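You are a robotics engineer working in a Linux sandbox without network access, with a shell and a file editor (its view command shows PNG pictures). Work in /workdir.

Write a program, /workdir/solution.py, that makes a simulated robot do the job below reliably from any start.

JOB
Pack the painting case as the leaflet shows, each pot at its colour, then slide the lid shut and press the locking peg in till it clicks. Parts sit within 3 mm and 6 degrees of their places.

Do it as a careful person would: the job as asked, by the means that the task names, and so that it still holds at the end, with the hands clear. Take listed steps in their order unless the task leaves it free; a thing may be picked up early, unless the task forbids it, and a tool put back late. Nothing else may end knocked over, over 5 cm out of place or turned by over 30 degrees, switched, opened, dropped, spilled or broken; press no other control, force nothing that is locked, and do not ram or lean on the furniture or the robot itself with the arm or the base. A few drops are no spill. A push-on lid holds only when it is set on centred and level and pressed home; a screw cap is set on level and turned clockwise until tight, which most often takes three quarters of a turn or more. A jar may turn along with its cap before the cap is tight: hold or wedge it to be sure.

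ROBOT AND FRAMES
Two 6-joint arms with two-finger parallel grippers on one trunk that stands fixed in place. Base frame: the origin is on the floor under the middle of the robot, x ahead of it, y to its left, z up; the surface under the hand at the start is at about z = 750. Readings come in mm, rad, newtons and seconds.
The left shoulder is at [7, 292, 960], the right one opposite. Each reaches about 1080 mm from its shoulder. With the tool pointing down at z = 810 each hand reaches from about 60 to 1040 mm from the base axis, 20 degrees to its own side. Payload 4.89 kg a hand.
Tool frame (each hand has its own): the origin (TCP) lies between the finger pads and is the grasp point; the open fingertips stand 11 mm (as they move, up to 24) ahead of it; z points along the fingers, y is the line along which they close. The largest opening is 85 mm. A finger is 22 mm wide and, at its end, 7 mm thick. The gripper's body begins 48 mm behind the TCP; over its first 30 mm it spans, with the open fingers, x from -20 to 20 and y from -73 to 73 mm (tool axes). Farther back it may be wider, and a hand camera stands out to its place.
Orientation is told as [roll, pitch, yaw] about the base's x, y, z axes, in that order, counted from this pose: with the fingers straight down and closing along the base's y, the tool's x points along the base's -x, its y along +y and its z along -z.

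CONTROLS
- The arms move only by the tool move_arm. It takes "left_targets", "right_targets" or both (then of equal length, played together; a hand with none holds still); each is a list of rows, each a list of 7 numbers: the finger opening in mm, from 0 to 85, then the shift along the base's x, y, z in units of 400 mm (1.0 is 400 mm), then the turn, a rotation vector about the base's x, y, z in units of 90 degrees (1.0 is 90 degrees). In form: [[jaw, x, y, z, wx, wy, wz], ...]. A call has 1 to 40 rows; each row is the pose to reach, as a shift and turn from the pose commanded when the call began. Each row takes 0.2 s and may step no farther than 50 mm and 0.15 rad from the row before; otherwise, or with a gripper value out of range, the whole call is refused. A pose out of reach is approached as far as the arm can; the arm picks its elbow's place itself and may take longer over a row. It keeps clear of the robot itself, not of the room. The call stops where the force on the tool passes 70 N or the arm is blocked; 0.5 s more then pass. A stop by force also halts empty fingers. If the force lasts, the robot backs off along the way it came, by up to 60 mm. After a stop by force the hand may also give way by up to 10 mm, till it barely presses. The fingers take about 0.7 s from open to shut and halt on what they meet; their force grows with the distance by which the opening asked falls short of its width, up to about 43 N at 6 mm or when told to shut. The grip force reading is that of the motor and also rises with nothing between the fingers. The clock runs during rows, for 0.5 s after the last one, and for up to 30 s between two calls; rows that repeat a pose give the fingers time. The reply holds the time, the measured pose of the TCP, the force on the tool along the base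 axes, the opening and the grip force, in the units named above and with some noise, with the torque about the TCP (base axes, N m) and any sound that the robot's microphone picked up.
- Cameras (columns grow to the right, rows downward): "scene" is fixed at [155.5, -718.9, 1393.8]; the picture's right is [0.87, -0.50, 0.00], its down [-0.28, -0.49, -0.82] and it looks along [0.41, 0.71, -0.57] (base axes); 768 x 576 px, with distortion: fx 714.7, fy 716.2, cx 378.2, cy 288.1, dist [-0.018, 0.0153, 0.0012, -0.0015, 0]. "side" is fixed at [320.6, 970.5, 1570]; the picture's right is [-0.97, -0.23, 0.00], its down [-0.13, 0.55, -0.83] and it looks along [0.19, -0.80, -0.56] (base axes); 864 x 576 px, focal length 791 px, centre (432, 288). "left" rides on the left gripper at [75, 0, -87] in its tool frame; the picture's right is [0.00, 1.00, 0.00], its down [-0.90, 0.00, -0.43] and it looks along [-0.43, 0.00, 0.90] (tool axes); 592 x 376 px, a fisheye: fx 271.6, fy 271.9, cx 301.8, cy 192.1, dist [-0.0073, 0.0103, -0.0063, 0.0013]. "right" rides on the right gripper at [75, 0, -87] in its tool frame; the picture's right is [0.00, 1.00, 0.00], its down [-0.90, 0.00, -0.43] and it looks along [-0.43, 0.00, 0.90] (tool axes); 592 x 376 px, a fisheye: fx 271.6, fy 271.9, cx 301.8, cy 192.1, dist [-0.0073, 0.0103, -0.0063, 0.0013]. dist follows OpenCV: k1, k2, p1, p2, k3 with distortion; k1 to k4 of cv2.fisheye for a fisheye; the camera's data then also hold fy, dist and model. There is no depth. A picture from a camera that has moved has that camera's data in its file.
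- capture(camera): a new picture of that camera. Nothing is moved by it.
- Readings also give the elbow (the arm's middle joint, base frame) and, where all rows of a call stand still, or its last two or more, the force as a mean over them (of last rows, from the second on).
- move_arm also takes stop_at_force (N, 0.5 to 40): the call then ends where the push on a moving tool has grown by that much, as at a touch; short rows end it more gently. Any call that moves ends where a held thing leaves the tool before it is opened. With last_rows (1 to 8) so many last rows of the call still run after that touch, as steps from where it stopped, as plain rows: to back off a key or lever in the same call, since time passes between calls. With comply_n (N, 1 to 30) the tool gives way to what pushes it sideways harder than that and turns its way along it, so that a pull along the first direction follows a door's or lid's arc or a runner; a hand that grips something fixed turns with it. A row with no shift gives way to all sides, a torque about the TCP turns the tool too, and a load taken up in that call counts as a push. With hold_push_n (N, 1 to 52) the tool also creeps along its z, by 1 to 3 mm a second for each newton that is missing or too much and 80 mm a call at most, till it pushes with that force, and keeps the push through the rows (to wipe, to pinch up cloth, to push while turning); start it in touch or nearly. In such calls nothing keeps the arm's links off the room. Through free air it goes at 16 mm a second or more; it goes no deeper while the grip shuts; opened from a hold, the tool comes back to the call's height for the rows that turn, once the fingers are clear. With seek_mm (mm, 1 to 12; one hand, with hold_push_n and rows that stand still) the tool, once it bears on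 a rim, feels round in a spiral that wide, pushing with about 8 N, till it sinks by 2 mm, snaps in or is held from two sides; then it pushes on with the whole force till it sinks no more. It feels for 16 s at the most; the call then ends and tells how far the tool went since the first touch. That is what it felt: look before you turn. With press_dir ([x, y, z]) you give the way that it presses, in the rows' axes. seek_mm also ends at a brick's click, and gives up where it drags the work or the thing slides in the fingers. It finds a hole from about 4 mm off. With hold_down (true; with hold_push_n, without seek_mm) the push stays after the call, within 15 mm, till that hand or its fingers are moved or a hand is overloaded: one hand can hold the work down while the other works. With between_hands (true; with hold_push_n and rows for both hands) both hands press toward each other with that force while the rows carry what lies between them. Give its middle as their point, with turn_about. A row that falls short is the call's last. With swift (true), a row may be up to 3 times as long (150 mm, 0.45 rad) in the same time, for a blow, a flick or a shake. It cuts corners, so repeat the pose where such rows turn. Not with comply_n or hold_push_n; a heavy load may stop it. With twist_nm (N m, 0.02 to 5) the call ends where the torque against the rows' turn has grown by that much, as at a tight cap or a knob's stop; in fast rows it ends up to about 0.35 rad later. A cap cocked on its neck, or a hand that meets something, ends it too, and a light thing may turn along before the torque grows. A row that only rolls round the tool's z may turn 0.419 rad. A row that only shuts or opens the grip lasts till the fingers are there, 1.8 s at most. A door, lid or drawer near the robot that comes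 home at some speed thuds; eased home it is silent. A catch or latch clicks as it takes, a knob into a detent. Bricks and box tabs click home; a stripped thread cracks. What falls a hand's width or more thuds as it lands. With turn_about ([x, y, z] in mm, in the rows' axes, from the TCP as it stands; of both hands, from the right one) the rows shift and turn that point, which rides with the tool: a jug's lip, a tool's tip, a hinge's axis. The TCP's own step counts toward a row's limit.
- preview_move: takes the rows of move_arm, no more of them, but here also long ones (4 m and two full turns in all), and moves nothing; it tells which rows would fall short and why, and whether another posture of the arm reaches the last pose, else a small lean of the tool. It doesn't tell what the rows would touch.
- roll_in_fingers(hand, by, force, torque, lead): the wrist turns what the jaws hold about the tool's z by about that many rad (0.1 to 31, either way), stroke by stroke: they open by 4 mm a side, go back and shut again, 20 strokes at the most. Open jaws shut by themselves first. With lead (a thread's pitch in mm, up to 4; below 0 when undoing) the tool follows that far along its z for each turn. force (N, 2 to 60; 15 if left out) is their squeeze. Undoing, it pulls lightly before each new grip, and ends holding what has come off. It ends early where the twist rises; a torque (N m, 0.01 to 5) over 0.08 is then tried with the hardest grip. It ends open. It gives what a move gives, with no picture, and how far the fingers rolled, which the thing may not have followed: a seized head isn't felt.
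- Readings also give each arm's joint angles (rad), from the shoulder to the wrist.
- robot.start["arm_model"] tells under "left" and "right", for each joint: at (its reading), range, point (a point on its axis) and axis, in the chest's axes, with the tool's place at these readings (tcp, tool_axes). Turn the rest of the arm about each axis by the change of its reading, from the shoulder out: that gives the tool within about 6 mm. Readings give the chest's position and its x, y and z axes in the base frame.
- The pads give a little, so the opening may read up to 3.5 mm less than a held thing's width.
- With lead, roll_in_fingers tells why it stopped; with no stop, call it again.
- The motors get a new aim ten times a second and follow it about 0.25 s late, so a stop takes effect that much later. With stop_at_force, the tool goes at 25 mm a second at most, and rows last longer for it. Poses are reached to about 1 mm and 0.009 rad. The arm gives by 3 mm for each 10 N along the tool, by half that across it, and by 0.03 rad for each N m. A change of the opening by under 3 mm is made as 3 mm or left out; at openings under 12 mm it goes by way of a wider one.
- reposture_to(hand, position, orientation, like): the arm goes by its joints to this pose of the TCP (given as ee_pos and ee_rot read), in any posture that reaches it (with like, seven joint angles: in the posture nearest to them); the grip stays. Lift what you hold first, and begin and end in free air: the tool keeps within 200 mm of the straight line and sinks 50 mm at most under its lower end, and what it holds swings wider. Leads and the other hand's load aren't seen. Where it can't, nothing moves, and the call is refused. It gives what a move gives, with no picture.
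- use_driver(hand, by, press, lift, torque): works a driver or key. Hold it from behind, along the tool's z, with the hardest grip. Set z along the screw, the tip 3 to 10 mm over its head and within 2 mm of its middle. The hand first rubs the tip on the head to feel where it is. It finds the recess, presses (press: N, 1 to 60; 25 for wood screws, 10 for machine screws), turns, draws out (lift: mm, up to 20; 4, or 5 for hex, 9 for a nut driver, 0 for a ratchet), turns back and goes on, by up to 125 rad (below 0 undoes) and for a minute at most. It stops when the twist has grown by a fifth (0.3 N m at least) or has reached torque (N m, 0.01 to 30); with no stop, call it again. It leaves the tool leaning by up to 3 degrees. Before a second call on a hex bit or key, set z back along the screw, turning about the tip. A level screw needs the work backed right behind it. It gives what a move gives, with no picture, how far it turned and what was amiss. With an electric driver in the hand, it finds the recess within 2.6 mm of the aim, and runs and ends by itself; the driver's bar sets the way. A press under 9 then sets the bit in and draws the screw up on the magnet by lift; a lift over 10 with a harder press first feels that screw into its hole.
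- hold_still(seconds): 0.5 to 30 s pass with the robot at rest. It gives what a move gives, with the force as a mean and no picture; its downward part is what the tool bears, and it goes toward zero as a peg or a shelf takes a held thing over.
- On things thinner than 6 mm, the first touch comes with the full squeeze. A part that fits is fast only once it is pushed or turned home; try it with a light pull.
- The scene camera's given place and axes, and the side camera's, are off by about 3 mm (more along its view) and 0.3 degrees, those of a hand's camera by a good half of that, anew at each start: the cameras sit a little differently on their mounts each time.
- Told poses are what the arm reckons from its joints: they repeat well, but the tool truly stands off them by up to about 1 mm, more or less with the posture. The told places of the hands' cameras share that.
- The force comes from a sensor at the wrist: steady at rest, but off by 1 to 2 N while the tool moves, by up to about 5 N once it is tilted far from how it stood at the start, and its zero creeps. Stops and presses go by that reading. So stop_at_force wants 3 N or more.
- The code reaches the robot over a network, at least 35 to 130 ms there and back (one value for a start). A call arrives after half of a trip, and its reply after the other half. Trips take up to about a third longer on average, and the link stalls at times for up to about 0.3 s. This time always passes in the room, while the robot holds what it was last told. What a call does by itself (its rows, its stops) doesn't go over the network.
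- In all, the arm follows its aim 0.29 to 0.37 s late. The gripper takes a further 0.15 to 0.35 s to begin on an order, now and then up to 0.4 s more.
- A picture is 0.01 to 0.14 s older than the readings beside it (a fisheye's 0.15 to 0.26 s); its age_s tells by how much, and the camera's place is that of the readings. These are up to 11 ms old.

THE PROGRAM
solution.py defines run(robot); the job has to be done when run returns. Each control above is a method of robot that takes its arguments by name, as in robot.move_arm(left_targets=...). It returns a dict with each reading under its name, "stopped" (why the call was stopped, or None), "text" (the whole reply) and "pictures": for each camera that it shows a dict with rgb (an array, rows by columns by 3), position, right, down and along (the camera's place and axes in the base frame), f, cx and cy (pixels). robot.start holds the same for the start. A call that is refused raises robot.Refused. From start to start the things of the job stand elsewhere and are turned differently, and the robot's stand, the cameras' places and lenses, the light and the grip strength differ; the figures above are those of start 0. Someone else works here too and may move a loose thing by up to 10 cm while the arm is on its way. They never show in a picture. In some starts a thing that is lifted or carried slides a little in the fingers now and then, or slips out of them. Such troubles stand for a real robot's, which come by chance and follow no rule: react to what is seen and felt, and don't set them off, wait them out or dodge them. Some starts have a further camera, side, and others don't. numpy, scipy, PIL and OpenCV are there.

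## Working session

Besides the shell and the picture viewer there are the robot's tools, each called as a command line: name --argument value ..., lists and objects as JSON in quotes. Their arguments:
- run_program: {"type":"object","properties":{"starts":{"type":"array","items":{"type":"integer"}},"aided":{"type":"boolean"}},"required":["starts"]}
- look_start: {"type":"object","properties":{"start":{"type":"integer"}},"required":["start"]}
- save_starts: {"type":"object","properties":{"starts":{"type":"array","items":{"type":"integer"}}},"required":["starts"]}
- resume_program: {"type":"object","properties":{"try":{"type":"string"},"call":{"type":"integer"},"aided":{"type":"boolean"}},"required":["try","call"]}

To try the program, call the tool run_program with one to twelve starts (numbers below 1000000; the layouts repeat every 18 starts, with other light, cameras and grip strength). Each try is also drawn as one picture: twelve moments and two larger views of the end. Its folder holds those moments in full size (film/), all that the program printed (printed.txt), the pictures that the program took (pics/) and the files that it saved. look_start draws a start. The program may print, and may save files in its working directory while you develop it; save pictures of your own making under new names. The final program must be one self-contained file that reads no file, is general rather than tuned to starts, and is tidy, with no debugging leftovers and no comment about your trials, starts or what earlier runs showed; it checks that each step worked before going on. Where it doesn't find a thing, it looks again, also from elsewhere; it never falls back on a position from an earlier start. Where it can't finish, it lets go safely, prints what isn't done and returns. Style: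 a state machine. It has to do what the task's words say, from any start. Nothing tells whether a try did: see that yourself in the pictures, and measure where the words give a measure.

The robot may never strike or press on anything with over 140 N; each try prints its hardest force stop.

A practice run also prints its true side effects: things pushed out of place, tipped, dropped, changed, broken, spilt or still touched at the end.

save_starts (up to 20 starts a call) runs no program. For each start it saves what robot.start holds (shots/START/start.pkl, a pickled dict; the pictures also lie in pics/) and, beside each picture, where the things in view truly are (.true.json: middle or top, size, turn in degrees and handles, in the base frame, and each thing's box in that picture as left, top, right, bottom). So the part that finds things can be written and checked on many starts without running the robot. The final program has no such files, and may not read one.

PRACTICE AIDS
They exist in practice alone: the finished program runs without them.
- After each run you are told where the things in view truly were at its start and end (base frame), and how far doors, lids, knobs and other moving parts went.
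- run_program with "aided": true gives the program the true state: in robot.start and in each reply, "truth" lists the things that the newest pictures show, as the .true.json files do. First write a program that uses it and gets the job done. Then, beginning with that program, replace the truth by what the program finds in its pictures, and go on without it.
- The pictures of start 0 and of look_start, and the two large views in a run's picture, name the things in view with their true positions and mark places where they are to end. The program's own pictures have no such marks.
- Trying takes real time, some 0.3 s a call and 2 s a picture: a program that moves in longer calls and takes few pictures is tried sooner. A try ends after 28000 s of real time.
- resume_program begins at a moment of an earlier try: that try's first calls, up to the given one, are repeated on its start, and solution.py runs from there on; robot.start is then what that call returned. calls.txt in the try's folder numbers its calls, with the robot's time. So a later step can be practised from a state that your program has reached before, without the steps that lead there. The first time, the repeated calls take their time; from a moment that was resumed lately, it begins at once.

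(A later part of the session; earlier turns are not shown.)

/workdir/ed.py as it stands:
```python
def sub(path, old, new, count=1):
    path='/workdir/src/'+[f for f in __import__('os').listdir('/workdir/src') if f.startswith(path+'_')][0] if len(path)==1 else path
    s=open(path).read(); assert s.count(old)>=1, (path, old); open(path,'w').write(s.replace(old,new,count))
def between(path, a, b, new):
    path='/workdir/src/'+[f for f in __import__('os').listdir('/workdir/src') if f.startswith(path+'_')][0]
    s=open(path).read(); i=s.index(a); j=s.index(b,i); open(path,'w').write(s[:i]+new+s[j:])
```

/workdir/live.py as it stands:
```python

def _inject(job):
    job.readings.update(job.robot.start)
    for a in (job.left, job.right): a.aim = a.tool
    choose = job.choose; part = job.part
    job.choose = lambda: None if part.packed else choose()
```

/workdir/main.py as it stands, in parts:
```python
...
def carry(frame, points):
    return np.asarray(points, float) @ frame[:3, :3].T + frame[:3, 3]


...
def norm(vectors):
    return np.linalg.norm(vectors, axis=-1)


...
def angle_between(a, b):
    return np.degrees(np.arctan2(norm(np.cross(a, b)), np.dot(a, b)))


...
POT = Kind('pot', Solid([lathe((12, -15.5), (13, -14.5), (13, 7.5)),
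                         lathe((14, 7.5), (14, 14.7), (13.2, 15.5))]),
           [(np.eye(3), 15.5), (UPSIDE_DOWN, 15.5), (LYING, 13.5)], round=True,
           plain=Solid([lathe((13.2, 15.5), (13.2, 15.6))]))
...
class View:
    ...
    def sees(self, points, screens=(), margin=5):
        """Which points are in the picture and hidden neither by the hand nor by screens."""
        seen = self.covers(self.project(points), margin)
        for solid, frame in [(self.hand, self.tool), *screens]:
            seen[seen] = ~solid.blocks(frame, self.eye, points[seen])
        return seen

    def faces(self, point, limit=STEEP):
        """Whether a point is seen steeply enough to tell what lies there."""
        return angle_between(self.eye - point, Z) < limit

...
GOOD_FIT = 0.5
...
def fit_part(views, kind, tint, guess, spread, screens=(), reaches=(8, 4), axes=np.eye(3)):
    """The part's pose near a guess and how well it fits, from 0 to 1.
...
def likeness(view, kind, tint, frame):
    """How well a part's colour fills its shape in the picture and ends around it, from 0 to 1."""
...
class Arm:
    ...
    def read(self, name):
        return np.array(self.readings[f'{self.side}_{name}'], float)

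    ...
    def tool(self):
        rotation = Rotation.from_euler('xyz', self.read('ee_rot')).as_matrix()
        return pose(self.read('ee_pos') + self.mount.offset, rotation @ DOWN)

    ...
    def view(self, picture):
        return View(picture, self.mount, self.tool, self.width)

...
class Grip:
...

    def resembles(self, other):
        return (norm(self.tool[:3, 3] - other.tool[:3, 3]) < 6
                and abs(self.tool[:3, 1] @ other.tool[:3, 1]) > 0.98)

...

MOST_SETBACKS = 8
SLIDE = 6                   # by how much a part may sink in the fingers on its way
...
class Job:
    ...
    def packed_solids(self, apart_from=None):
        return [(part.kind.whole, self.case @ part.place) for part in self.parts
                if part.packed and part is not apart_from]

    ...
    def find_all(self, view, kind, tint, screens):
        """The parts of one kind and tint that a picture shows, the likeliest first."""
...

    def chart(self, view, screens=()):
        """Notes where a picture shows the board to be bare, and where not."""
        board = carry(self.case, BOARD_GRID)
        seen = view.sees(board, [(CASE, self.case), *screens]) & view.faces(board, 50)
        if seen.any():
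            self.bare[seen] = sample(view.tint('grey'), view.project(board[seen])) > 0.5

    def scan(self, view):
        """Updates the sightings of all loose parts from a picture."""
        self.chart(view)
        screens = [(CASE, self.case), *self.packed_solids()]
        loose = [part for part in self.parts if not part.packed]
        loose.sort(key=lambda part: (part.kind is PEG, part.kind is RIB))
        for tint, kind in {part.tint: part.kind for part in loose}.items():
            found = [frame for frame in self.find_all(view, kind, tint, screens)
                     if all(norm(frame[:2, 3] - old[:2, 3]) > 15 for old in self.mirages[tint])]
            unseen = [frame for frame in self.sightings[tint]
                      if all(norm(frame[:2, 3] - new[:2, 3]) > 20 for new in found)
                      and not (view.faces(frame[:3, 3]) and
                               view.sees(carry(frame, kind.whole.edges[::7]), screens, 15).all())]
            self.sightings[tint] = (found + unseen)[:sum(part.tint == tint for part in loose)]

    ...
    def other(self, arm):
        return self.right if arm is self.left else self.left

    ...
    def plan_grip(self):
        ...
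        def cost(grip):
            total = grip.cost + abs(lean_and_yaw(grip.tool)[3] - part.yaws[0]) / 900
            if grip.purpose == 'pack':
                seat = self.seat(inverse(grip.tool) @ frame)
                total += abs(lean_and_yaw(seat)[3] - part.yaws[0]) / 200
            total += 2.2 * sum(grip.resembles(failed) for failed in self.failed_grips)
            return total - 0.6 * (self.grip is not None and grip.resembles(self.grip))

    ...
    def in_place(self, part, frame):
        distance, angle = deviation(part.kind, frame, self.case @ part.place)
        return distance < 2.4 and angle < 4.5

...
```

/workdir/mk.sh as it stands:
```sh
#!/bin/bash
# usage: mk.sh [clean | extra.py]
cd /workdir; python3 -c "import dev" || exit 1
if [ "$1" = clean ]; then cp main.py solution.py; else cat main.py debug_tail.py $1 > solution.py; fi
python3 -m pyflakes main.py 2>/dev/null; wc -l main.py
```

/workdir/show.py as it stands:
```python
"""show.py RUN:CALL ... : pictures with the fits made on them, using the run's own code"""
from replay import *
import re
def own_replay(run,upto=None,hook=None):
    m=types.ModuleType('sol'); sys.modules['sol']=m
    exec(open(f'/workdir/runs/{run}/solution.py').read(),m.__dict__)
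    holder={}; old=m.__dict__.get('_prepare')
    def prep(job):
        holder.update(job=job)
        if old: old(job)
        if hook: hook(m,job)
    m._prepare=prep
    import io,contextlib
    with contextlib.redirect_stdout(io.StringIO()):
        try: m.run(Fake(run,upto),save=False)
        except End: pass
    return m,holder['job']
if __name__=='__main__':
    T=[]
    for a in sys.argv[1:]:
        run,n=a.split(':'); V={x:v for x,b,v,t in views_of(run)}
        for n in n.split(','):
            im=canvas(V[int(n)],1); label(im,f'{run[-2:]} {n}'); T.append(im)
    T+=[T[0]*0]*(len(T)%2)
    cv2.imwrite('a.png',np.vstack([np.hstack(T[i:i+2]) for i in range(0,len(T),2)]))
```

run_program --starts '[117,118,119,120,121,122,123,124]'

```text
start 117: the program ran to its end; ended at 487 s after 273 calls; force stops 0; side effects: none; picture: runs/054_start117/film.png
truly, at the start (base frame, mm): notched rib middle [680.0, 175.0, 772.0], turned -90.0 degrees; notched rib middle [680.0, 225.0, 772.0], turned -90.0 degrees; blank candle middle [497.0, 229.0, 778.0], turned 0.0 degrees; blank candle middle [549.0, 229.0, 778.0], turned 0.0 degrees; kit brush middle [735.0, -264.0, 777.0], turned 180.0 degrees; red paint pot middle [578.0, -362.0, 774.0], turned 25.0 degrees; green paint pot middle [690.0, -178.0, 774.0], turned 25.0 degrees; blue paint pot middle [665.0, -275.0, 774.0], turned -90.0 degrees; yellow paint pot middle [636.0, -198.0, 774.0], turned -153.0 degrees; sliding lid middle [520.0, -33.0, 777.0], turned -90.0 degrees; locking peg middle [456.0, -219.0, 775.0], turned -69.0 degrees; painting case middle [665.0, -19.0, 783.0], turned -90.0 degrees; case kit board middle [620.0, -15.0, 764.0], turned -90.0 degrees
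truly, at the end (base frame, mm): notched rib middle [664.0, -87.0, 777.0], turned -90.0 degrees; notched rib middle [664.0, -20.0, 777.0], turned -90.0 degrees; blank candle middle [630.0, -57.0, 784.0], turned 180.0 degrees; blank candle middle [699.0, -57.0, 784.0], turned -1.0 degrees; kit brush middle [664.0, -58.0, 785.0], turned 179.0 degrees; red paint pot middle [688.0, 78.0, 779.0], turned 26.0 degrees; green paint pot middle [688.0, 44.0, 779.0], turned 25.0 degrees; blue paint pot middle [640.0, 78.0, 779.0], turned -90.0 degrees; yellow paint pot middle [640.0, 44.0, 779.0], turned -153.0 degrees; sliding lid middle [520.0, -33.0, 777.0], turned -90.0 degrees; locking peg middle [456.0, -219.0, 775.0], turned -69.0 degrees; painting case middle [664.0, -19.0, 783.0], turned -90.0 degrees; case kit board middle [620.0, -15.0, 764.0], turned -90.0 degrees; tea towel middle [872.0, 600.0, 753.0], its own corners [[986.0, 767.0, 751.0], [981.0, 765.0, 753.0], [982.0, 758.0, 754.0], [982.0, 754.0, 756.0]], 26% lying open
183 brush: the fingers met something on their way down
193 brush: the fingers met something on their way down
268 brush: it does not sit in its place
270 Stopping: the brush could not be put in its place
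273 Not in place: brush, lid, peg
calls 273 cpu 32

start 118: the program ran to its end; ended at 235 s after 127 calls; force stops 0; side effects: none; picture: runs/054_start118/film.png
truly, at the start (base frame, mm): notched rib middle [580.0, 125.0, 772.0], turned -90.0 degrees; notched rib middle [580.0, 175.0, 772.0], turned -90.0 degrees; blank candle middle [397.0, 179.0, 778.0], turned 0.0 degrees; blank candle middle [449.0, 179.0, 778.0], turned 0.0 degrees; kit brush middle [636.0, -314.0, 777.0], turned -180.0 degrees; red paint pot middle [492.0, -302.0, 774.0], turned -77.0 degrees; green paint pot middle [558.0, -274.0, 774.0], turned 88.0 degrees; blue paint pot middle [555.0, -369.0, 774.0], turned 92.0 degrees; yellow paint pot middle [500.0, -255.0, 774.0], turned -90.0 degrees; sliding lid middle [420.0, -83.0, 777.0], turned -90.0 degrees; locking peg middle [352.0, -265.0, 775.0], turned -161.0 degrees; painting case middle [565.0, -69.0, 783.0], turned -90.0 degrees; case kit board middle [520.0, -65.0, 764.0], turned -90.0 degrees; case leaflet middle [813.0, -95.0, 883.0], turned -86.0 degrees
truly, at the end (base frame, mm): notched rib middle [565.0, -137.0, 777.0], turned -90.0 degrees; notched rib middle [564.0, -71.0, 777.0], turned -90.0 degrees; blank candle middle [397.0, 179.0, 778.0], turned 0.0 degrees; blank candle middle [449.0, 179.0, 778.0], turned 0.0 degrees; kit brush middle [636.0, -314.0, 777.0], turned -180.0 degrees; red paint pot middle [588.0, 28.0, 779.0], turned -80.0 degrees; green paint pot middle [558.0, -274.0, 774.0], turned 88.0 degrees; blue paint pot middle [540.0, 27.0, 779.0], turned 92.0 degrees; yellow paint pot middle [500.0, -255.0, 774.0], turned -90.0 degrees; sliding lid middle [420.0, -83.0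, 777.0], turned -90.0 degrees; locking peg middle [352.0, -265.0, 775.0], turned -161.0 degrees; painting case middle [564.0, -69.0, 783.0], turned -90.0 degrees; case kit board middle [520.0, -65.0, 764.0], turned -90.0 degrees; tea towel middle [771.0, 550.0, 753.0], its own corners [[885.0, 717.0, 751.0], [881.0, 715.0, 753.0], [882.0, 709.0, 754.0], [882.0, 704.0, 756.0]], 26% lying open
124 Stopping: the red pot was not found
127 Not in place: red pot, yellow pot, green pot, candle, candle, brush, lid, peg
calls 127 cpu 24

start 119: the program ran to its end; ended at 623 s after 322 calls; force stops 0; side effects: none; picture: runs/054_start119/film.png
truly, at the start (base frame, mm): notched rib middle [630.0, 175.0, 772.0], turned -90.0 degrees; notched rib middle [630.0, 225.0, 772.0], turned -90.0 degrees; blank candle middle [447.0, 229.0, 778.0], turned 0.0 degrees; blank candle middle [499.0, 229.0, 778.0], turned 0.0 degrees; kit brush middle [686.0, -264.0, 777.0], turned -180.0 degrees; red paint pot middle [505.0, -364.0, 774.0], turned -30.0 degrees; green paint pot middle [599.0, -219.0, 774.0], turned -166.0 degrees; blue paint pot middle [612.0, -334.0, 774.0], turned -105.0 degrees; yellow paint pot middle [497.0, -207.0, 774.0], turned 145.0 degrees; sliding lid middle [470.0, -33.0, 777.0], turned -90.0 degrees; locking peg middle [479.0, -253.0, 775.0], turned 8.0 degrees; painting case middle [615.0, -19.0, 783.0], turned -90.0 degrees; case kit board middle [570.0, -15.0, 764.0], turned -90.0 degrees; case leaflet middle [889.0, -85.0, 883.0], turned -81.0 degrees
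truly, at the end (base frame, mm): notched rib middle [615.0, -85.0, 777.0], turned -90.0 degrees; notched rib middle [615.0, -19.0, 777.0], turned -90.0 degrees; blank candle middle [579.0, -56.0, 784.0], turned 0.0 degrees; blank candle middle [650.0, -56.0, 784.0], turned 0.0 degrees; kit brush middle [615.0, -53.0, 785.0], turned 0.0 degrees; red paint pot middle [639.0, 79.0, 779.0], turned -36.0 degrees; green paint pot middle [639.0, 45.0, 779.0], turned -168.0 degrees; blue paint pot middle [590.0, 79.0, 779.0], turned -105.0 degrees; yellow paint pot middle [590.0, 45.0, 779.0], turned 145.0 degrees; sliding lid middle [614.0, -21.0, 808.0], turned -90.0 degrees; locking peg middle [614.0, -134.0, 802.0], turned -28.0 degrees; painting case middle [614.0, -17.0, 783.0], turned -90.0 degrees; case kit board middle [570.0, -14.0, 764.0], turned -90.0 degrees; tea towel middle [821.0, 600.0, 753.0], its own corners [[935.0, 767.0, 751.0], [931.0, 765.0, 753.0], [932.0, 759.0, 754.0], [932.0, 754.0, 756.0]], 26% lying open
136 green pot: it slipped out of the fingers
268 peg: the fingers did not close on it
280 peg: the fingers did not close on it
322 The case is packed, shut and locked.
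calls 322 cpu 42

start 120: the program ran to its end; ended at 594 s after 317 calls; force stops 0; side effects: none; picture: runs/054_start120/film.png
truly, at the start (base frame, mm): notched rib middle [630.0, 225.0, 772.0], turned -90.0 degrees; notched rib middle [630.0, 275.0, 772.0], turned -90.0 degrees; blank candle middle [447.0, 279.0, 778.0], turned 0.0 degrees; blank candle middle [499.0, 279.0, 778.0], turned 0.0 degrees; kit brush middle [685.0, -214.0, 777.0], turned 180.0 degrees; red paint pot middle [591.0, -303.0, 774.0], turned 139.0 degrees; green paint pot middle [642.0, -128.0, 774.0], turned 73.0 degrees; blue paint pot middle [723.0, -229.0, 774.0], turned 16.0 degrees; yellow paint pot middle [550.0, -155.0, 774.0], turned -90.0 degrees; sliding lid middle [470.0, 17.0, 777.0], turned -90.0 degrees; locking peg middle [470.0, -170.0, 777.0], turned -90.0 degrees; painting case middle [615.0, 31.0, 783.0], turned -90.0 degrees; case kit board middle [570.0, 35.0, 764.0], turned -90.0 degrees; case leaflet middle [891.0, -28.0, 883.0], turned -94.0 degrees
truly, at the end (base frame, mm): notched rib middle [614.0, -35.0, 777.0], turned -90.0 degrees; notched rib middle [614.0, 31.0, 777.0], turned -90.0 degrees; blank candle middle [579.0, -5.0, 784.0], turned -180.0 degrees; blank candle middle [649.0, -5.0, 784.0], turned -180.0 degrees; kit brush middle [614.0, -3.0, 785.0], turned -180.0 degrees; red paint pot middle [638.0, 129.0, 779.0], turned 143.0 degrees; green paint pot middle [638.0, 95.0, 779.0], turned 74.0 degrees; blue paint pot middle [590.0, 130.0, 779.0], turned 15.0 degrees; yellow paint pot middle [591.0, 95.0, 779.0], turned -101.0 degrees; sliding lid middle [615.0, 30.0, 808.0], turned -90.0 degrees; locking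 peg middle [615.0, -84.0, 802.0], turned -33.0 degrees; painting case middle [615.0, 33.0, 783.0], turned -90.0 degrees; case kit board middle [570.0, 36.0, 764.0], turned -90.0 degrees; tea towel middle [822.0, 650.0, 753.0], its own corners [[936.0, 817.0, 751.0], [931.0, 815.0, 753.0], [932.0, 808.0, 754.0], [932.0, 804.0, 756.0]], 26% lying open
240 lid: it slipped out of the fingers
317 The case is packed, shut and locked.
calls 317 cpu 35

start 121: the program ran to its end; ended at 475 s after 253 calls; force stops 0; side effects: none; picture: runs/054_start121/film.png
truly, at the start (base frame, mm): notched rib middle [580.0, 75.0, 772.0], turned -90.0 degrees; notched rib middle [580.0, 125.0, 772.0], turned -90.0 degrees; blank candle middle [397.0, 129.0, 778.0], turned 0.0 degrees; blank candle middle [449.0, 129.0, 778.0], turned 0.0 degrees; kit brush middle [636.0, -364.0, 777.0], turned -180.0 degrees; red paint pot middle [454.0, -360.0, 774.0], turned -144.0 degrees; green paint pot middle [578.0, -331.0, 774.0], turned 144.0 degrees; blue paint pot middle [531.0, -462.0, 774.0], turned -108.0 degrees; yellow paint pot middle [505.0, -333.0, 774.0], turned 171.0 degrees; sliding lid middle [420.0, -133.0, 777.0], turned -90.0 degrees; locking peg middle [414.0, -296.0, 775.0], turned 14.0 degrees; painting case middle [565.0, -119.0, 783.0], turned -90.0 degrees; case kit board middle [520.0, -115.0, 764.0], turned -90.0 degrees; case leaflet middle [837.0, -166.0, 883.0], turned -97.0 degrees
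truly, at the end (base frame, mm): notched rib middle [565.0, -183.0, 777.0], turned -90.0 degrees; notched rib middle [565.0, -117.0, 777.0], turned -90.0 degrees; blank candle middle [531.0, -154.0, 784.0], turned -180.0 degrees; blank candle middle [600.0, -153.0, 784.0], turned 0.0 degrees; kit brush middle [565.0, -152.0, 785.0], turned -180.0 degrees; red paint pot middle [589.0, -20.0, 779.0], turned 29.0 degrees; green paint pot middle [589.0, -54.0, 779.0], turned 144.0 degrees; blue paint pot middle [540.0, -19.0, 779.0], turned -108.0 degrees; yellow paint pot middle [541.0, -53.0, 779.0], turned 170.0 degrees; sliding lid middle [565.0, -119.0, 808.0], turned -90.0 degrees; locking peg middle [565.0, -232.0, 802.0], turned 14.0 degrees; painting case middle [565.0, -115.0, 783.0], turned -90.0 degrees; case kit board middle [520.0, -112.0, 764.0], turned -90.0 degrees; tea towel middle [771.0, 500.0, 753.0], its own corners [[886.0, 667.0, 751.0], [881.0, 665.0, 753.0], [882.0, 659.0, 754.0], [882.0, 654.0, 756.0]], 26% lying open
253 The case is packed, shut and locked.
calls 253 cpu 26

start 122: the program ran to its end; ended at 448 s after 242 calls; force stops 0; side effects: none; picture: runs/054_start122/film.png
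truly, at the start (base frame, mm): notched rib middle [680.0, 225.0, 772.0], turned -90.0 degrees; notched rib middle [680.0, 275.0, 772.0], turned -90.0 degrees; blank candle middle [497.0, 279.0, 778.0], turned 0.0 degrees; blank candle middle [549.0, 279.0, 778.0], turned 0.0 degrees; kit brush middle [735.0, -214.0, 777.0], turned 180.0 degrees; red paint pot middle [641.0, -285.0, 774.0], turned 45.0 degrees; green paint pot middle [680.0, -143.0, 774.0], turned 174.0 degrees; blue paint pot middle [665.0, -225.0, 774.0], turned -90.0 degrees; yellow paint pot middle [536.0, -141.0, 774.0], turned -23.0 degrees; sliding lid middle [520.0, 17.0, 777.0], turned -90.0 degrees; locking peg middle [470.0, -184.0, 775.0], turned 162.0 degrees; painting case middle [665.0, 31.0, 783.0], turned -90.0 degrees; case kit board middle [620.0, 35.0, 764.0], turned -90.0 degrees; case leaflet middle [928.0, 18.0, 883.0], turned -88.0 degrees
truly, at the end (base frame, mm): notched rib middle [664.0, -35.0, 777.0], turned -90.0 degrees; notched rib middle [664.0, 31.0, 777.0], turned -90.0 degrees; blank candle middle [630.0, -5.0, 784.0], turned 180.0 degrees; blank candle middle [700.0, -6.0, 784.0], turned 0.0 degrees; kit brush middle [664.0, -3.0, 785.0], turned 0.0 degrees; red paint pot middle [688.0, 130.0, 779.0], turned 46.0 degrees; green paint pot middle [688.0, 95.0, 779.0], turned 174.0 degrees; blue paint pot middle [640.0, 129.0, 779.0], turned -90.0 degrees; yellow paint pot middle [640.0, 95.0, 779.0], turned -22.0 degrees; sliding lid middle [664.0, 30.0, 808.0], turned -90.0 degrees; locking peg middle [665.0, -84.0, 802.0], turned 163.0 degrees; painting case middle [664.0, 33.0, 783.0], turned -90.0 degrees; case kit board middle [620.0, 36.0, 764.0],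 turned -90.0 degrees; tea towel middle [872.0, 650.0, 753.0], its own corners [[986.0, 817.0, 751.0], [981.0, 815.0, 753.0], [982.0, 808.0, 754.0], [982.0, 804.0, 756.0]], 26% lying open
242 The case is packed, shut and locked.
calls 242 cpu 40

start 123: the program ran to its end; ended at 544 s after 292 calls; force stops 0; side effects: none; picture: runs/054_start123/film.png
truly, at the start (base frame, mm): notched rib middle [680.0, 225.0, 772.0], turned -90.0 degrees; notched rib middle [680.0, 275.0, 772.0], turned -90.0 degrees; blank candle middle [497.0, 279.0, 778.0], turned 0.0 degrees; blank candle middle [549.0, 279.0, 778.0], turned 0.0 degrees; kit brush middle [735.0, -214.0, 777.0], turned 180.0 degrees; red paint pot middle [565.0, -300.0, 774.0], turned 65.0 degrees; green paint pot middle [665.0, -155.0, 774.0], turned -90.0 degrees; blue paint pot middle [653.0, -258.0, 774.0], turned -112.0 degrees; yellow paint pot middle [619.0, -175.0, 774.0], turned -136.0 degrees; sliding lid middle [520.0, 17.0, 777.0], turned -90.0 degrees; locking peg middle [454.0, -201.0, 775.0], turned 89.0 degrees; painting case middle [665.0, 31.0, 783.0], turned -90.0 degrees; case kit board middle [620.0, 35.0, 764.0], turned -90.0 degrees; case leaflet middle [922.0, 135.0, 883.0], turned -88.0 degrees
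truly, at the end (base frame, mm): notched rib middle [665.0, -35.0, 777.0], turned -90.0 degrees; notched rib middle [665.0, 31.0, 777.0], turned -90.0 degrees; blank candle middle [630.0, -5.0, 784.0], turned -180.0 degrees; blank candle middle [700.0, -5.0, 784.0], turned -180.0 degrees; kit brush middle [664.0, -3.0, 785.0], turned -180.0 degrees; red paint pot middle [689.0, 129.0, 779.0], turned 64.0 degrees; green paint pot middle [689.0, 95.0, 779.0], turned -90.0 degrees; blue paint pot middle [640.0, 129.0, 779.0], turned -112.0 degrees; yellow paint pot middle [641.0, 96.0, 779.0], turned -136.0 degrees; sliding lid middle [664.0, 30.0, 808.0], turned -90.0 degrees; locking peg middle [665.0, -84.0, 802.0], turned -57.0 degrees; painting case middle [664.0, 33.0, 783.0], turned -90.0 degrees; case kit board middle [620.0, 36.0, 764.0], turned -90.0 degrees; case leaflet middle [922.0, 135.0, 883.0], turned -88.0 degrees; tea towel middle [872.0, 650.0, 753.0], its own corners [[986.0, 817.0, 751.0], [981.0, 815.0, 753.0], [982.0, 808.0, 754.0], [982.0, 804.0, 756.0]], 26% lying open
292 The case is packed, shut and locked.
calls 292 cpu 28

start 124: the program ran to its end; ended at 728 s after 372 calls; force stops 0; side effects: none; picture: runs/054_start124/film.png
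truly, at the start (base frame, mm): notched rib middle [630.0, 75.0, 772.0], turned -90.0 degrees; notched rib middle [630.0, 125.0, 772.0], turned -90.0 degrees; blank candle middle [447.0, 129.0, 778.0], turned 0.0 degrees; blank candle middle [499.0, 129.0, 778.0], turned 0.0 degrees; kit brush middle [685.0, -364.0, 777.0], turned 180.0 degrees; red paint pot middle [491.0, -416.0, 774.0], turned 13.0 degrees; green paint pot middle [598.0, -323.0, 774.0], turned 134.0 degrees; blue paint pot middle [587.0, -451.0, 774.0], turned 89.0 degrees; yellow paint pot middle [502.0, -265.0, 774.0], turned 26.0 degrees; sliding lid middle [455.0, -90.0, 777.0], turned 90.0 degrees; locking peg middle [451.0, -284.0, 775.0], turned -147.0 degrees; painting case middle [615.0, -119.0, 783.0], turned -90.0 degrees; case kit board middle [570.0, -115.0, 764.0], turned -90.0 degrees; case leaflet middle [880.0, -147.0, 883.0], turned -94.0 degrees
truly, at the end (base frame, mm): notched rib middle [615.0, -183.0, 777.0], turned -90.0 degrees; notched rib middle [615.0, -117.0, 777.0], turned -90.0 degrees; blank candle middle [579.0, -154.0, 784.0], turned -180.0 degrees; blank candle middle [649.0, -154.0, 784.0], turned 0.0 degrees; kit brush middle [615.0, -151.0, 785.0], turned -180.0 degrees; red paint pot middle [639.0, -19.0, 779.0], turned 12.0 degrees; green paint pot middle [639.0, -54.0, 779.0], turned 134.0 degrees; blue paint pot middle [591.0, -19.0, 779.0], turned 4.0 degrees; yellow paint pot middle [591.0, -54.0, 779.0], turned 30.0 degrees; sliding lid middle [615.0, -119.0, 808.0], turned -90.0 degrees; locking peg middle [615.0, -232.0, 802.0], turned 36.0 degrees; painting case middle [615.0, -115.0, 783.0], turned -90.0 degrees; case kit board middle [570.0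, -112.0, 764.0], turned -90.0 degrees; tea towel middle [822.0, 500.0, 753.0], its own corners [[936.0, 667.0, 751.0], [931.0, 665.0, 753.0], [932.0, 658.0, 754.0], [932.0, 654.0, 756.0]], 26% lying open
372 The case is packed, shut and locked.
calls 372 cpu 49
```

```bash
cd /workdir && python3 drops.py 054 | cut -c1-200; echo; awk '/INJECTED red/{c++} c>=1' runs/054_start118/log.txt | grep -E "red|capture|^!!" | head -30 | cut -c1-110;  awk '/INJECTED brush/{c++} c>=1' runs/054_start117/log.txt | grep -B1 -E "^> (grasp|recover)|^> (drag|set_down|withdraw|check|release|insert|note)|^!!" | grep -E "best|fit|^> (drag|set_down|withdraw|check|release|note)|!!|#" | cut -c1-100 | sed 's/  */ /g' | head -70
```

```text
054117 rib  #51x1 ('0.86', [16, 187, 21], 'zz', '1.', 'xz', '0.') 
054117 brush  #176x1 ('0.8', [167, -240, -4], 'zz', '-0.01', 'xz', '-0.99') ['the fingers met someth', 'the fingers met someth', 'the fingers met someth', 'the fingers met someth', 'the fingers met so
054118 rib  #35x1 ('0.84', [14, 48, 45], 'zz', '0.94', 'xz', '-0.34') 
054118 red pot  #102x11 None 
054119 rib  #50x1 ('0.88', [15, 238, 20], 'zz', '1.', 'xz', '-0.') 
054119 red pot  #97x1 ('0.83', [-63, -225, 15], 'zz', '1.', 'xz', '-0.') 
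054119 green pot real #139x1 ('0.85', [-16, -200, 15], 'zz', '1.', 'xz', '-0.01') 
054119 brush  #203x1 ('0.81', [40, -164, 27], 'zz', '0.39', 'xz', '-0.81') 
054119 peg  #257x1 ('0.63', [-17, -140, 11], 'zz', '-0.01', 'xz', '-0.98') ['the fingers did not cl', 'the fingers did not cl', 'set_down']
054120 candle  #129x1 ('0.85', [35, -21, 24], 'zz', '0.03', 'xz', '-0.99') ['set_down']
054120 brush  #200x1 ('0.82', [0, -24, 27], 'zz', '-0.', 'xz', '-1.') 
054120 lid  #233x1 ('0.77', [-83, -128, 37], 'zz', '0.89', 'xz', '0.46') 
054120 lid real #243x1 ('0.77', [-89, -136, 35], 'zz', '0.91', 'xz', '0.42') 
054120 peg  #276x1 ('0.71', [-61, -194, 9], 'zz', '-0.28', 'xz', '-0.96') ['set_down']
054121 red pot  #83x1 ('0.77', [-13, -86, 19], 'zz', '0.', 'xz', '-1.') ['set_down', 'set_down']
054122 rib  #35x1 ('0.86', [1, -68, 18], 'zz', '1.', 'xz', '0.') 
054122 rib  #54x4 ('0.81', [0, -2, 18], 'zz', '1.', 'xz', '0.') 
054122 brush  #186x1 ('0.79', [81, -235, 17], 'zz', '-0.18', 'xz', '-0.97') 
054123 candle  #128x1 ('0.9', [-115, 248, 18], 'zz', '-0.01', 'xz', '-0.99') 
054123 candle  #159x1 ('0.87', [-109, 162, 12], 'zz', '-0.03', 'xz', '-0.96') 
054123 brush  #190x1 ('0.8', [70, -243, 19], 'zz', '-0.01', 'xz', '-0.96') 
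054123 peg  #254x1 ('0.87', [-19, -214, 16], 'zz', '-1.', 'xz', '0.') ['set_down']
054124 blue pot  #68x1 ('0.75', [-28, 21, 21], 'zz', '-1.', 'xz', '-0.02') ['set_down', 'set_down']
054124 yellow pot  #151x1 ('0.78', [-112, -146, 15], 'zz', '1.', 'xz', '-0.') 
054124 candle  #198x1 ('0.82', [35, -38, 25], 'zz', '-0.03', 'xz', '-0.97') 
054124 candle  #217x1 ('0.88', [-119, 152, 22], 'zz', '-0.19', 'xz', '-0.94') 
054124 brush  #249x1 ('0.81', [15, -71, 39], 'zz', '-0.42', 'xz', '-0.9') ['set_down']
054124 peg  #325x1 ('0.86', [-187, -171, 15], 'zz', '-0.99', 'xz', '-0.02') ['set_down']

!! INJECTED red pot 22 28
> recover red pot 
  #102 capture right 
> search red pot 
  #104 capture right 
    best red 1 4 0.45 [ 6.88 95.06 47.17] z[ 0.   -1.    0.04] x[-0.   -0.04 -1.  ]
  #107 capture left 
  #109 capture left 
  #111 capture left 
  #113 capture left 
  #115 capture left 
  #118 capture right 
  #120 capture right 
  #122 capture right 
  #124 capture right 
!! Stopping: the red pot was not found
> finish red pot 
!! Not in place: red pot, yellow pot, green pot, candle, candle, brush, lid, peg
!! INJECTED brush 4 21
 best purple 2 6 0.8 [ 167.22 -240.32 -4.08] z[ 0.01 1. -0.01] x[ 0.12 -0.01 -0.99]
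 #183 322.4 r2 p[ 166.54 -231.83 61.02] r[ 0.11 0.4 89.5 ] F[-0.2, -1.1, -1.8] T[0.17, -0.03, -
!! brush: the fingers met something on their way down
 best purple 2 6 0.8 [ 167.13 -240.49 -2.9 ] z[ 0.01 1. -0.02] x[ 0.01 -0.02 -1. ]
 #193 339.0 r2 p[ 167.04 -224.73 61.42] r[-0.46 1.2 89.32] F[-0.6, -0.6, -1.5] T[0.08, -0.09, -
!! brush: the fingers met something on their way down
 best purple 2 6 0.82 [ 167.36 -240.5 -4.32] z[ 0.01 1. -0.01] x[-0.06 -0.01 -1. ]
 #203 355.9 r3 p[ 167.54 -240.03 61.42] r[ 0.29 0.46 89.78] F[-0.7, -0.4, -1.3] T[0.05, -0.08, -
!! brush: the fingers met something on their way down
 best purple 2 6 0.86 [ 167.26 -240.52 -2.98] z[ 0.01 1. -0.02] x[ 0. -0.02 -1. ]
 #213 373.0 r3 p[ 166.94 -231.23 62.22] r[ 0.11 1.32 89.21] F[0.0, -0.8, -0.8] T[0.1, 0.0, -0.01
!! brush: the fingers met something on their way down
 best purple 2 6 0.87 [ 167.17 -240.68 -3.52] z[ 0.01 1. -0.02] x[ 0.06 -0.02 -1. ]
 #223 391.1 r3 p[ 166.44 -239.33 61.72] r[ 0. 0.92 89.21] F[0.2, -0.4, -1.3] T[0.06, 0.05, -0.
!! brush: the fingers met something on their way down
 best purple 2 6 0.85 [ 167.32 -240.46 -3.42] z[ 0.01 1. -0.02] x[-0. -0.02 -1. ]
 #233 408.7 r3 p[ 167.84 -224.53 61.22] r[-0.17 0.97 89.09] F[0.0, -1.4, -2.0] T[0.2, 0.0, -0.02
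!! brush: the fingers met something on their way down
 best purple 2 6 0.85 [ 167.24 -240.83 -3.49] z[ 0.01 1. -0.02] x[-0.03 -0.02 -1. ]
> set_down brush 
 best purple 2 6 0.79 [ -18. -292.16 5.45] z[-0.17 -0.98 -0.02] x[ 0.43 -0.06 -0.9 ]
 #264 474.3 r8 p[ -0. -27.36 50.47] r[ 0.11 4.58 89.61] F[-0.7, -1.3, 0.6] T[0.2, -0.04, 0.03] 
> release brush 
 #266 476.8 r3 p[ -0.4 -24.46 84.07] r[ 0.11 4.53 89.61] F[-0.9, -0.5, -1.3] T[0.06, -0.11, 0.0]
> check brush 
 fit purple 0.83 [-0.04 -2.81 -0.03] [-0.23 0. -0.65]
!! brush: it does not sit in its place
!! Stopping: the brush could not be put in its place
 #273 487.1 l1 p[-61.08 371.72 218.71] r[ 0. 0.11 -0.06] F[0.5, -0.6, 0.0] T[0.08, 0.09, 0.01] w
!! Not in place: brush, lid, peg
```

```bash
cd /workdir && sed -n '/#176 /,/#184 /p' runs/054_start117/log.txt | grep -v "best \(pink\|brass\)" | cut -c1-230 | sed 's/  */ /g';  sed -n '/#255 /,/#268 /p' runs/054_start117/log.txt | cut -c1-150 | sed 's/  */ /g'; python3 show.py 054_start117:178,180 054_start118:102,104
```

```text
 #176 capture right 
 best purple 1 2 0.83 [ 168.07 -241.69 -6.28] z[0.02 1. 0. ] x[ 0. 0. -1.]
> search brush 
> locate brush 
 #177 315.0 r16 p[ 112.74 -233.53 115.42] r[ 0.29 0. 88.98] F[-0.9, -0.4, -1.0] T[0.07, -0.12, 0.0] w85.3 
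 #178 capture right 
 best purple 1 4 0.8 [ 167.4 -240.62 -4.58] z[ 0.01 1. -0.02] x[-0. -0.02 -1. ]
 #179 317.1 r6 p[ 166.94 -231.43 80.32] r[ 0. 1.09 88.98] F[-0.2, -0.2, -1.4] T[0.01, -0.03, 0.0] w22.4 
 #180 capture right 
 best purple 2 6 0.8 [ 167.22 -240.32 -4.08] z[ 0.01 1. -0.01] x[ 0.12 -0.01 -0.99]
> grasp brush 
 #181 320.4 r13 p[ 167.24 -232.03 37.72] r[ 0.11 0.4 89.5 ] F[-0.1, -1.1, -0.6] T[0.15, -0.02, -0.01] w22.4 {'stop_at_force': 5} stopped in row 11 (right hand): the force on 
 #182 321.3 r1 p[ 167.14 -232.03 37.92] r[ 0.11 0.4 89.5 ] F[-0.1, -1.2, -0.5] T[0.17, 0.0, -0.01] w22.4 
 #183 322.4 r2 p[ 166.54 -231.83 61.02] r[ 0.11 0.4 89.5 ] F[-0.2, -1.1, -1.8] T[0.17, -0.03, -0.01] w22.4 
!! brush: the fingers met something on their way down
> recover brush 
 #184 323.2 r1 p[ 166.24 -232.13 80.32] r[ 0.11 0.4 89.5 ] F[-0.9, 0.1, -0.8] T[-0.01, -0.13, -0.01] w22.4 
 #255 capture right 
 best purple 2 6 0.79 [ -18. -292.16 5.45] z[-0.17 -0.98 -0.02] x[ 0.43 -0.06 -0.9 ]
> grasp brush 
 #256 459.4 r13 p[ -20.06 -300.23 25.42] r[ 0.11 0.97 -100.32] F[-1.2, -0.6, -0.1] T[0.09, -0.16, 0.0] w22.8 {'stop_at_force': 5} 
 #257 460.8 r1 p[ -20.06 -300.33 25.42] r[ 0.11 0.97 -100.32] F[-1.0, -0.9, -0.2] T[0.13, -0.13, -0.01] w8.8 
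> lift brush 
> align brush 
 #258 462.7 r6 p[ -20.66 -300.23 87.12] r[ 0.11 0.97 -100.32] F[-0.1, -1.2, -0.6] T[0.15, -0.01, -0.01] w8.8 
 #259 467.4 r20 p[ -3.76 -63.03 86.52] r[ 0.29 0.23 57.98] F[-0.4, -1.1, -1.8] T[0.15, -0.07, 0.01] w8.8 
 #260 469.7 r8 p[ -0.46 -16.93 86.52] r[ 0.29 0. 89.73] F[-0.6, -1.4, -1.0] T[0.21, -0.07, 0.0] w8.8 
 #261 capture right 
 fit purple 0.5 [ 0.01 -0.14 0. ] [-0. 0. -0.22]
 fit purple 0.62 [ 0.19 -0.18 4.79] [-0. -2.45 -0.04]
 fit purple 0.67 [ 0.14 -0.14 6.55] [ 0. 7.43 -0.19]
 fit purple 0.56 [ 0.3 -0.31 -3.1 ] [ 0. -6.86 0.19]
 fit purple 0.63 [ 0.44 -0.18 8.43] [ 0.01 17.42 -0.24]
 fit purple 0.41 [-0.4 -0.25 -1.91] [ 0.01 -10.48 0.15]
 case 0.99 [ 0.34 0.03 0.05 -0.08]
> insert brush 
 #262 470.8 r1 p[ -1.9 -16.96 97.97] r[ 0.29 0. 89.73] F[-0.6, -1.2, -1.4] T[0.17, -0.06, 0.0] w8.8 
 #263 472.0 r3 p[ 0.1 -27.56 67.17] r[ 0.11 4.7 89.5 ] F[-0.6, -0.8, -0.8] T[0.11, -0.08, 0.02] w8.8 
 #264 474.3 r8 p[ -0. -27.36 50.47] r[ 0.11 4.58 89.61] F[-0.7, -1.3, 0.6] T[0.2, -0.04, 0.03] w8.8 {'stop_at_force': 4} 
> release brush 
 #265 475.6 r1 p[ -0. -27.56 49.17] r[ 0.11 4.58 89.61] F[-0.6, -1.3, -0.9] T[0.18, -0.08, 0.0] w16.8 
 #266 476.8 r3 p[ -0.4 -24.46 84.07] r[ 0.11 4.53 89.61] F[-0.9, -0.5, -1.3] T[0.06, -0.11, 0.0] w16.8 
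> check brush 
 #267 478.5 r5 p[ 0.3 -21.46 99.77] r[ 0.17 0.17 89.5 ] F[0.1, -0.6, -1.5] T[0.08, 0.02, -0.02] w85.3 
 #268 capture right 
```

View /workdir/a.png

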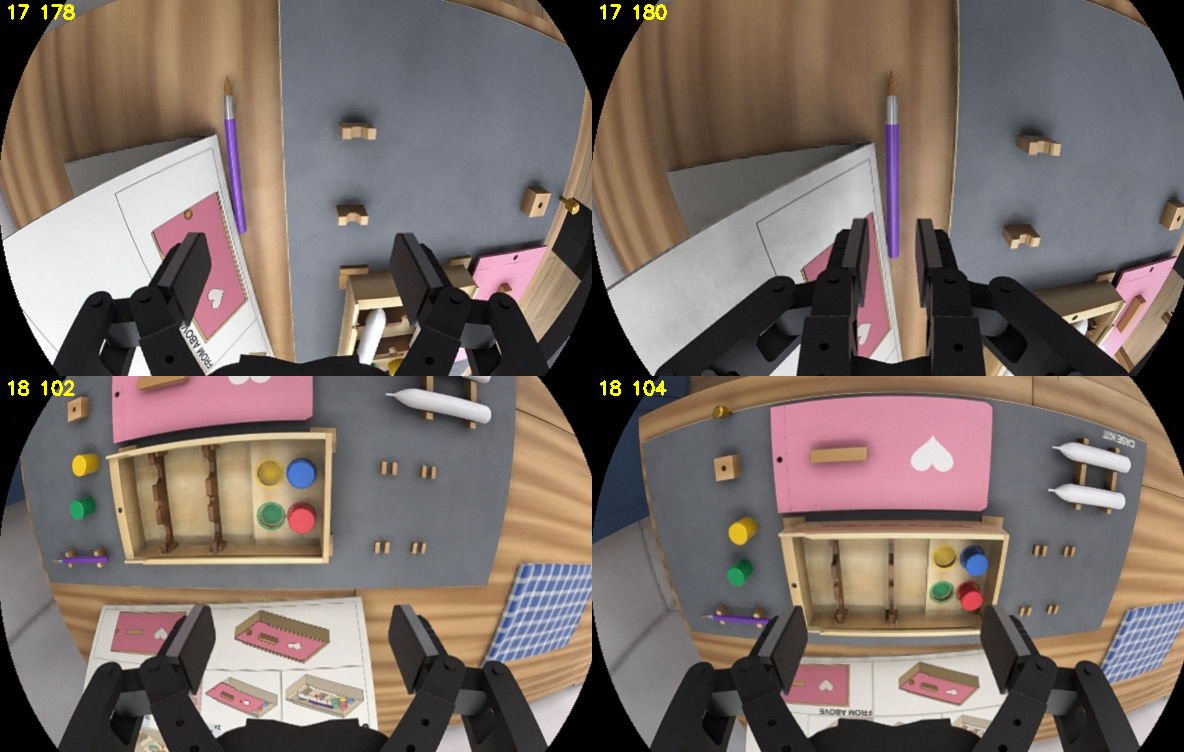

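```bash
cd /workdir && cat > t37.py <<'EOF'
from show import *
import sys
rows=[]
for run in sys.argv[1:]:
    def hook(m,job):
        scan=job.scan
        def w(view):
            for p in job.parts:
                if p.kind is m.POT:
                    place=job.case@p.place
                    if not (view.faces(place[:3,3]) and view.sees(m.carry(place,[(0,0,15.5)]),[(m.CASE,job.case)],15).all()): continue
                    screens=[(m.CASE,job.case),*job.packed_solids(apart_from=p)]
                    f,q=m.fit_part([view],p.kind,p.tint,place,(3,3,.3,.3,.3,2),screens,(5,3))
                    rows.append((p.packed,q,job.in_place(p,f),m.angle_between(view.eye-place[:3,3],m.Z),m.likeness(view,p.kind,p.tint,f),run,len(job.robot.calls),p.tint))
            return scan(view)
        job.scan=w
    own_replay(run,None,hook)
for pk in (False,True):
    R=[r for r in rows if r[0]==pk]; print('packed',pk,len(R),'accepted',sum(r[1]>.5 and r[2] for r in R))
    for r in sorted(R,key=lambda r:-r[1]*(1 if not pk else -1))[:10]: print('  ',*[round(float(x),2) for x in r[1:5]],*r[5:])
EOF
timeout 560 python3 t37.py 054_start118 054_start119 054_start121 054_start124 054_start122 054_start120 048_start113 048_start114
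```

```text
packed False 112 accepted 4
   0.85 1.0 29.56 1.0 054_start118 107 red
   0.83 0.0 26.33 0.92 054_start122 56 yellow
   0.82 0.0 26.37 0.91 054_start122 68 yellow
   0.8 1.0 45.28 1.0 054_start118 111 red
   0.8 0.0 26.24 0.97 054_start118 104 yellow
   0.79 1.0 34.87 1.0 054_start118 104 red
   0.78 0.0 23.46 1.0 054_start121 83 yellow
   0.78 0.0 16.09 1.0 054_start122 54 yellow
   0.77 0.0 35.65 0.82 054_start121 22 yellow
   0.77 0.0 35.53 0.8 054_start118 22 yellow
packed True 107 accepted 90
   0.0 1.0 37.81 0.0 054_start119 257 blue
   0.0 1.0 39.77 0.0 054_start119 257 red
   0.0 1.0 33.42 0.0 054_start119 257 yellow
   0.0 1.0 35.95 0.0 054_start119 257 green
   0.0 1.0 40.93 0.0 054_start119 271 blue
   0.0 1.0 42.88 0.0 054_start119 271 red
   0.0 1.0 36.97 0.0 054_start119 271 yellow
   0.0 1.0 39.44 0.0 054_start119 271 green
   0.0 1.0 40.83 0.0 054_start119 283 blue
   0.0 1.0 42.78 0.0 054_start119 283 red
```

```bash
cd /workdir && cat > e.py <<'EOF'
from ed import *
sub('i', """        for tint, kind in {part.tint: part.kind for part in loose}.items():
            found = [frame for frame in self.find_all(view, kind, tint, screens)
                     if all(norm(frame[:2, 3] - old[:2, 3]) > 15 for old in self.mirages[tint])]
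""", """        for tint, kind in {part.tint: part.kind for part in loose}.items():
            found = self.find_all(view, kind, tint, screens)
            if kind is POT and self.part and self.part.tint == tint:
                found += self.find_in_well(view, screens)
            found = [frame for frame in found
                     if all(norm(frame[:2, 3] - old[:2, 3]) > 15 for old in self.mirages[tint])]
""")
sub('i', """    def chart(self, view, screens=()):
""", """    def find_in_well(self, view, screens):
        \"\"\"The pot in work, if it fell into its own well. Only a slanting view tells them apart.\"\"\"
        place = self.case @ self.part.place
        if view.faces(place[:3, 3], 20) or not view.faces(place[:3, 3]):
            return []
        frame, quality = fit_part([view], POT, self.part.tint, place, (3, 3, 1, 2, 2, 2), screens,
                                  (5, 3))
        return [frame] if quality > GOOD_FIT and norm(frame[:3, 3] - place[:3, 3]) < 4 else []

    def chart(self, view, screens=()):
""")
sub('i', "sum(grip.resembles(failed) for failed in self.failed_grips)", "sum(grip.resembles(failed, 15) for failed in self.failed_grips)")
sub('i', "grip.resembles(self.grip))", "grip.resembles(self.grip, 6))")
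sub('h', """    def resembles(self, other):
        return (norm(self.tool[:3, 3] - other.tool[:3, 3]) < 6
""", """    def resembles(self, other, within):
        return (norm(self.tool[:3, 3] - other.tool[:3, 3]) < within
""")
sub('i', "MOST_SETBACKS = 8", "MOST_SETBACKS = 12")
EOF
python3 e.py; ./mk.sh; sed -i 's/(3,3,.3,.3,.3,2),screens/(3,3,1,2,2,2),screens/; s/job.in_place(p,f)/m.norm(f[:3,3]-place[:3,3])/' t37.py; python3 - <<'EOF'
s=open('/workdir/t37.py').read()
s=s[:s.index('for pk in')]+'''
R=[r for r in rows if r[3]>20 and r[1]>.5]
E=sorted([r for r in R if not r[0]],key=lambda r:r[2]); print('empty',len(E))
for r in E[:12]: print('  ',*[round(float(x),2) for x in r[1:5]],*r[5:])
F=sorted([r[2] for r in R if r[0]]); print('full',len(F),np.percentile(F,[50,90,99]).round(1))
'''
open('/workdir/t37.py','w').write(s)
EOF
timeout 570 python3 t37.py 054_start118 054_start119 054_start121 054_start124 054_start122 054_start117 048_start116 048_start114 048_start111 048_start112
```

```text
1919 main.py
empty 29
   0.84 0.3 29.56 1.0 054_start118 107 red
   0.82 0.62 34.87 1.0 054_start118 104 red
   0.84 0.67 45.28 1.0 054_start118 111 red
   0.52 6.44 29.71 0.86 054_start119 50 yellow
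   0.69 7.41 20.17 0.89 054_start118 35 red
   0.59 7.67 23.42 0.72 048_start116 86 green
   0.69 7.67 21.18 0.8 048_start112 51 green
   0.7 7.95 22.3 0.79 048_start114 35 green
   0.61 8.49 22.99 0.76 048_start114 146 green
   0.51 8.56 22.62 0.76 054_start122 54 green
   0.53 8.57 23.03 0.74 048_start114 170 green
   0.63 8.61 21.48 0.77 048_start111 51 green
full 61 [0.6 1.3 1.8]
```

```bash
cd /workdir && python3 drops.py 02 03 04 05 | grep " peg " | awk '{print}' | cut -c1-120 | grep -E "\[-?[0-9], -1[01][0-9]|None|\[-?[0-9], -12" ; python3 mkresume.py "054_start118:recover:red:0" "054_start117:recover:brush:0"; ./mk.sh "resume.py live.py"
```

```text
03172 peg  #395x1 ('0.15', [-2, -128, 15], 'zz', '1.', 'xz', '0.01') ['set_down', 'set_down']
04273108 peg real #221x11 None 
054_start118 call 99
054_start117 call 173
1919 main.py
```

resume_program --try "054_start118" --call 99

```text
start 118: the program ran to its end; ended at 208 s after 9 calls; force stops 0; side effects: none; picture: runs/055_start118/film.png
truly, at the start (base frame, mm): notched rib middle [580.0, 125.0, 772.0], turned -90.0 degrees; notched rib middle [580.0, 175.0, 772.0], turned -90.0 degrees; blank candle middle [397.0, 179.0, 778.0], turned 0.0 degrees; blank candle middle [449.0, 179.0, 778.0], turned 0.0 degrees; kit brush middle [636.0, -314.0, 777.0], turned -180.0 degrees; red paint pot middle [492.0, -302.0, 774.0], turned -77.0 degrees; green paint pot middle [558.0, -274.0, 774.0], turned 88.0 degrees; blue paint pot middle [555.0, -369.0, 774.0], turned 92.0 degrees; yellow paint pot middle [500.0, -255.0, 774.0], turned -90.0 degrees; sliding lid middle [420.0, -83.0, 777.0], turned -90.0 degrees; locking peg middle [352.0, -265.0, 775.0], turned -161.0 degrees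; painting case middle [565.0, -69.0, 783.0], turned -90.0 degrees; case kit board middle [520.0, -65.0, 764.0], turned -90.0 degrees; case leaflet middle [813.0, -95.0, 883.0], turned -86.0 degrees
truly, at the end (base frame, mm): notched rib middle [565.0, -137.0, 777.0], turned -90.0 degrees; notched rib middle [564.0, -71.0, 777.0], turned -90.0 degrees; blank candle middle [397.0, 179.0, 778.0], turned 0.0 degrees; blank candle middle [449.0, 179.0, 778.0], turned 0.0 degrees; kit brush middle [636.0, -314.0, 777.0], turned -180.0 degrees; red paint pot middle [588.0, 28.0, 779.0], turned -80.0 degrees; green paint pot middle [558.0, -274.0, 774.0], turned 88.0 degrees; blue paint pot middle [540.0, 27.0, 779.0], turned 92.0 degrees; yellow paint pot middle [500.0, -255.0, 774.0], turned -90.0 degrees; sliding lid middle [420.0, -83.0, 777.0], turned -90.0 degrees; locking peg middle [352.0, -265.0, 775.0], turned -161.0 degrees; painting case middle [564.0, -69.0, 783.0], turned -90.0 degrees; case kit board middle [520.0, -65.0, 764.0], turned -90.0 degrees; case leaflet middle [813.0, -95.0, 883.0], turned -86.0 degrees; tea towel middle [771.0, 550.0, 753.0], its own corners [[885.0, 717.0, 751.0], [881.0, 715.0, 753.0], [882.0, 709.0, 754.0], [882.0, 704.0, 756.0]], 26% lying open
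calls 9 cpu 3
```

resume_program --try "054_start117" --call 173

```text
start 117: the program ran to its end; ended at 487 s after 97 calls; force stops 0; side effects: none; picture: runs/056_start117/film.png
truly, at the start (base frame, mm): notched rib middle [680.0, 175.0, 772.0], turned -90.0 degrees; notched rib middle [680.0, 225.0, 772.0], turned -90.0 degrees; blank candle middle [497.0, 229.0, 778.0], turned 0.0 degrees; blank candle middle [549.0, 229.0, 778.0], turned 0.0 degrees; kit brush middle [735.0, -264.0, 777.0], turned 180.0 degrees; red paint pot middle [578.0, -362.0, 774.0], turned 25.0 degrees; green paint pot middle [690.0, -178.0, 774.0], turned 25.0 degrees; blue paint pot middle [665.0, -275.0, 774.0], turned -90.0 degrees; yellow paint pot middle [636.0, -198.0, 774.0], turned -153.0 degrees; sliding lid middle [520.0, -33.0, 777.0], turned -90.0 degrees; locking peg middle [456.0, -219.0, 775.0], turned -69.0 degrees; painting case middle [665.0, -19.0, 783.0], turned -90.0 degrees; case kit board middle [620.0, -15.0, 764.0], turned -90.0 degrees
truly, at the end (base frame, mm): notched rib middle [664.0, -87.0, 777.0], turned -90.0 degrees; notched rib middle [664.0, -20.0, 777.0], turned -90.0 degrees; blank candle middle [630.0, -57.0, 784.0], turned 180.0 degrees; blank candle middle [699.0, -57.0, 784.0], turned -1.0 degrees; kit brush middle [664.0, -55.0, 785.0], turned 180.0 degrees; red paint pot middle [688.0, 78.0, 779.0], turned 26.0 degrees; green paint pot middle [688.0, 44.0, 779.0], turned 25.0 degrees; blue paint pot middle [640.0, 78.0, 779.0], turned -90.0 degrees; yellow paint pot middle [640.0, 44.0, 779.0], turned -153.0 degrees; sliding lid middle [520.0, -33.0, 777.0], turned -90.0 degrees; locking peg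 middle [456.0, -219.0, 775.0], turned -69.0 degrees; painting case middle [664.0, -19.0, 783.0], turned -90.0 degrees; case kit board middle [620.0, -15.0, 764.0], turned -90.0 degrees; case leaflet middle [926.0, -64.0, 883.0], turned -85.0 degrees; tea towel middle [872.0, 600.0, 753.0], its own corners [[986.0, 767.0, 751.0], [981.0, 765.0, 753.0], [982.0, 758.0, 754.0], [982.0, 754.0, 756.0]], 26% lying open
10 brush: the fingers met something on their way down
21 brush: the fingers met something on their way down
77 brush: it does not sit in its place
calls 97 cpu 12
```

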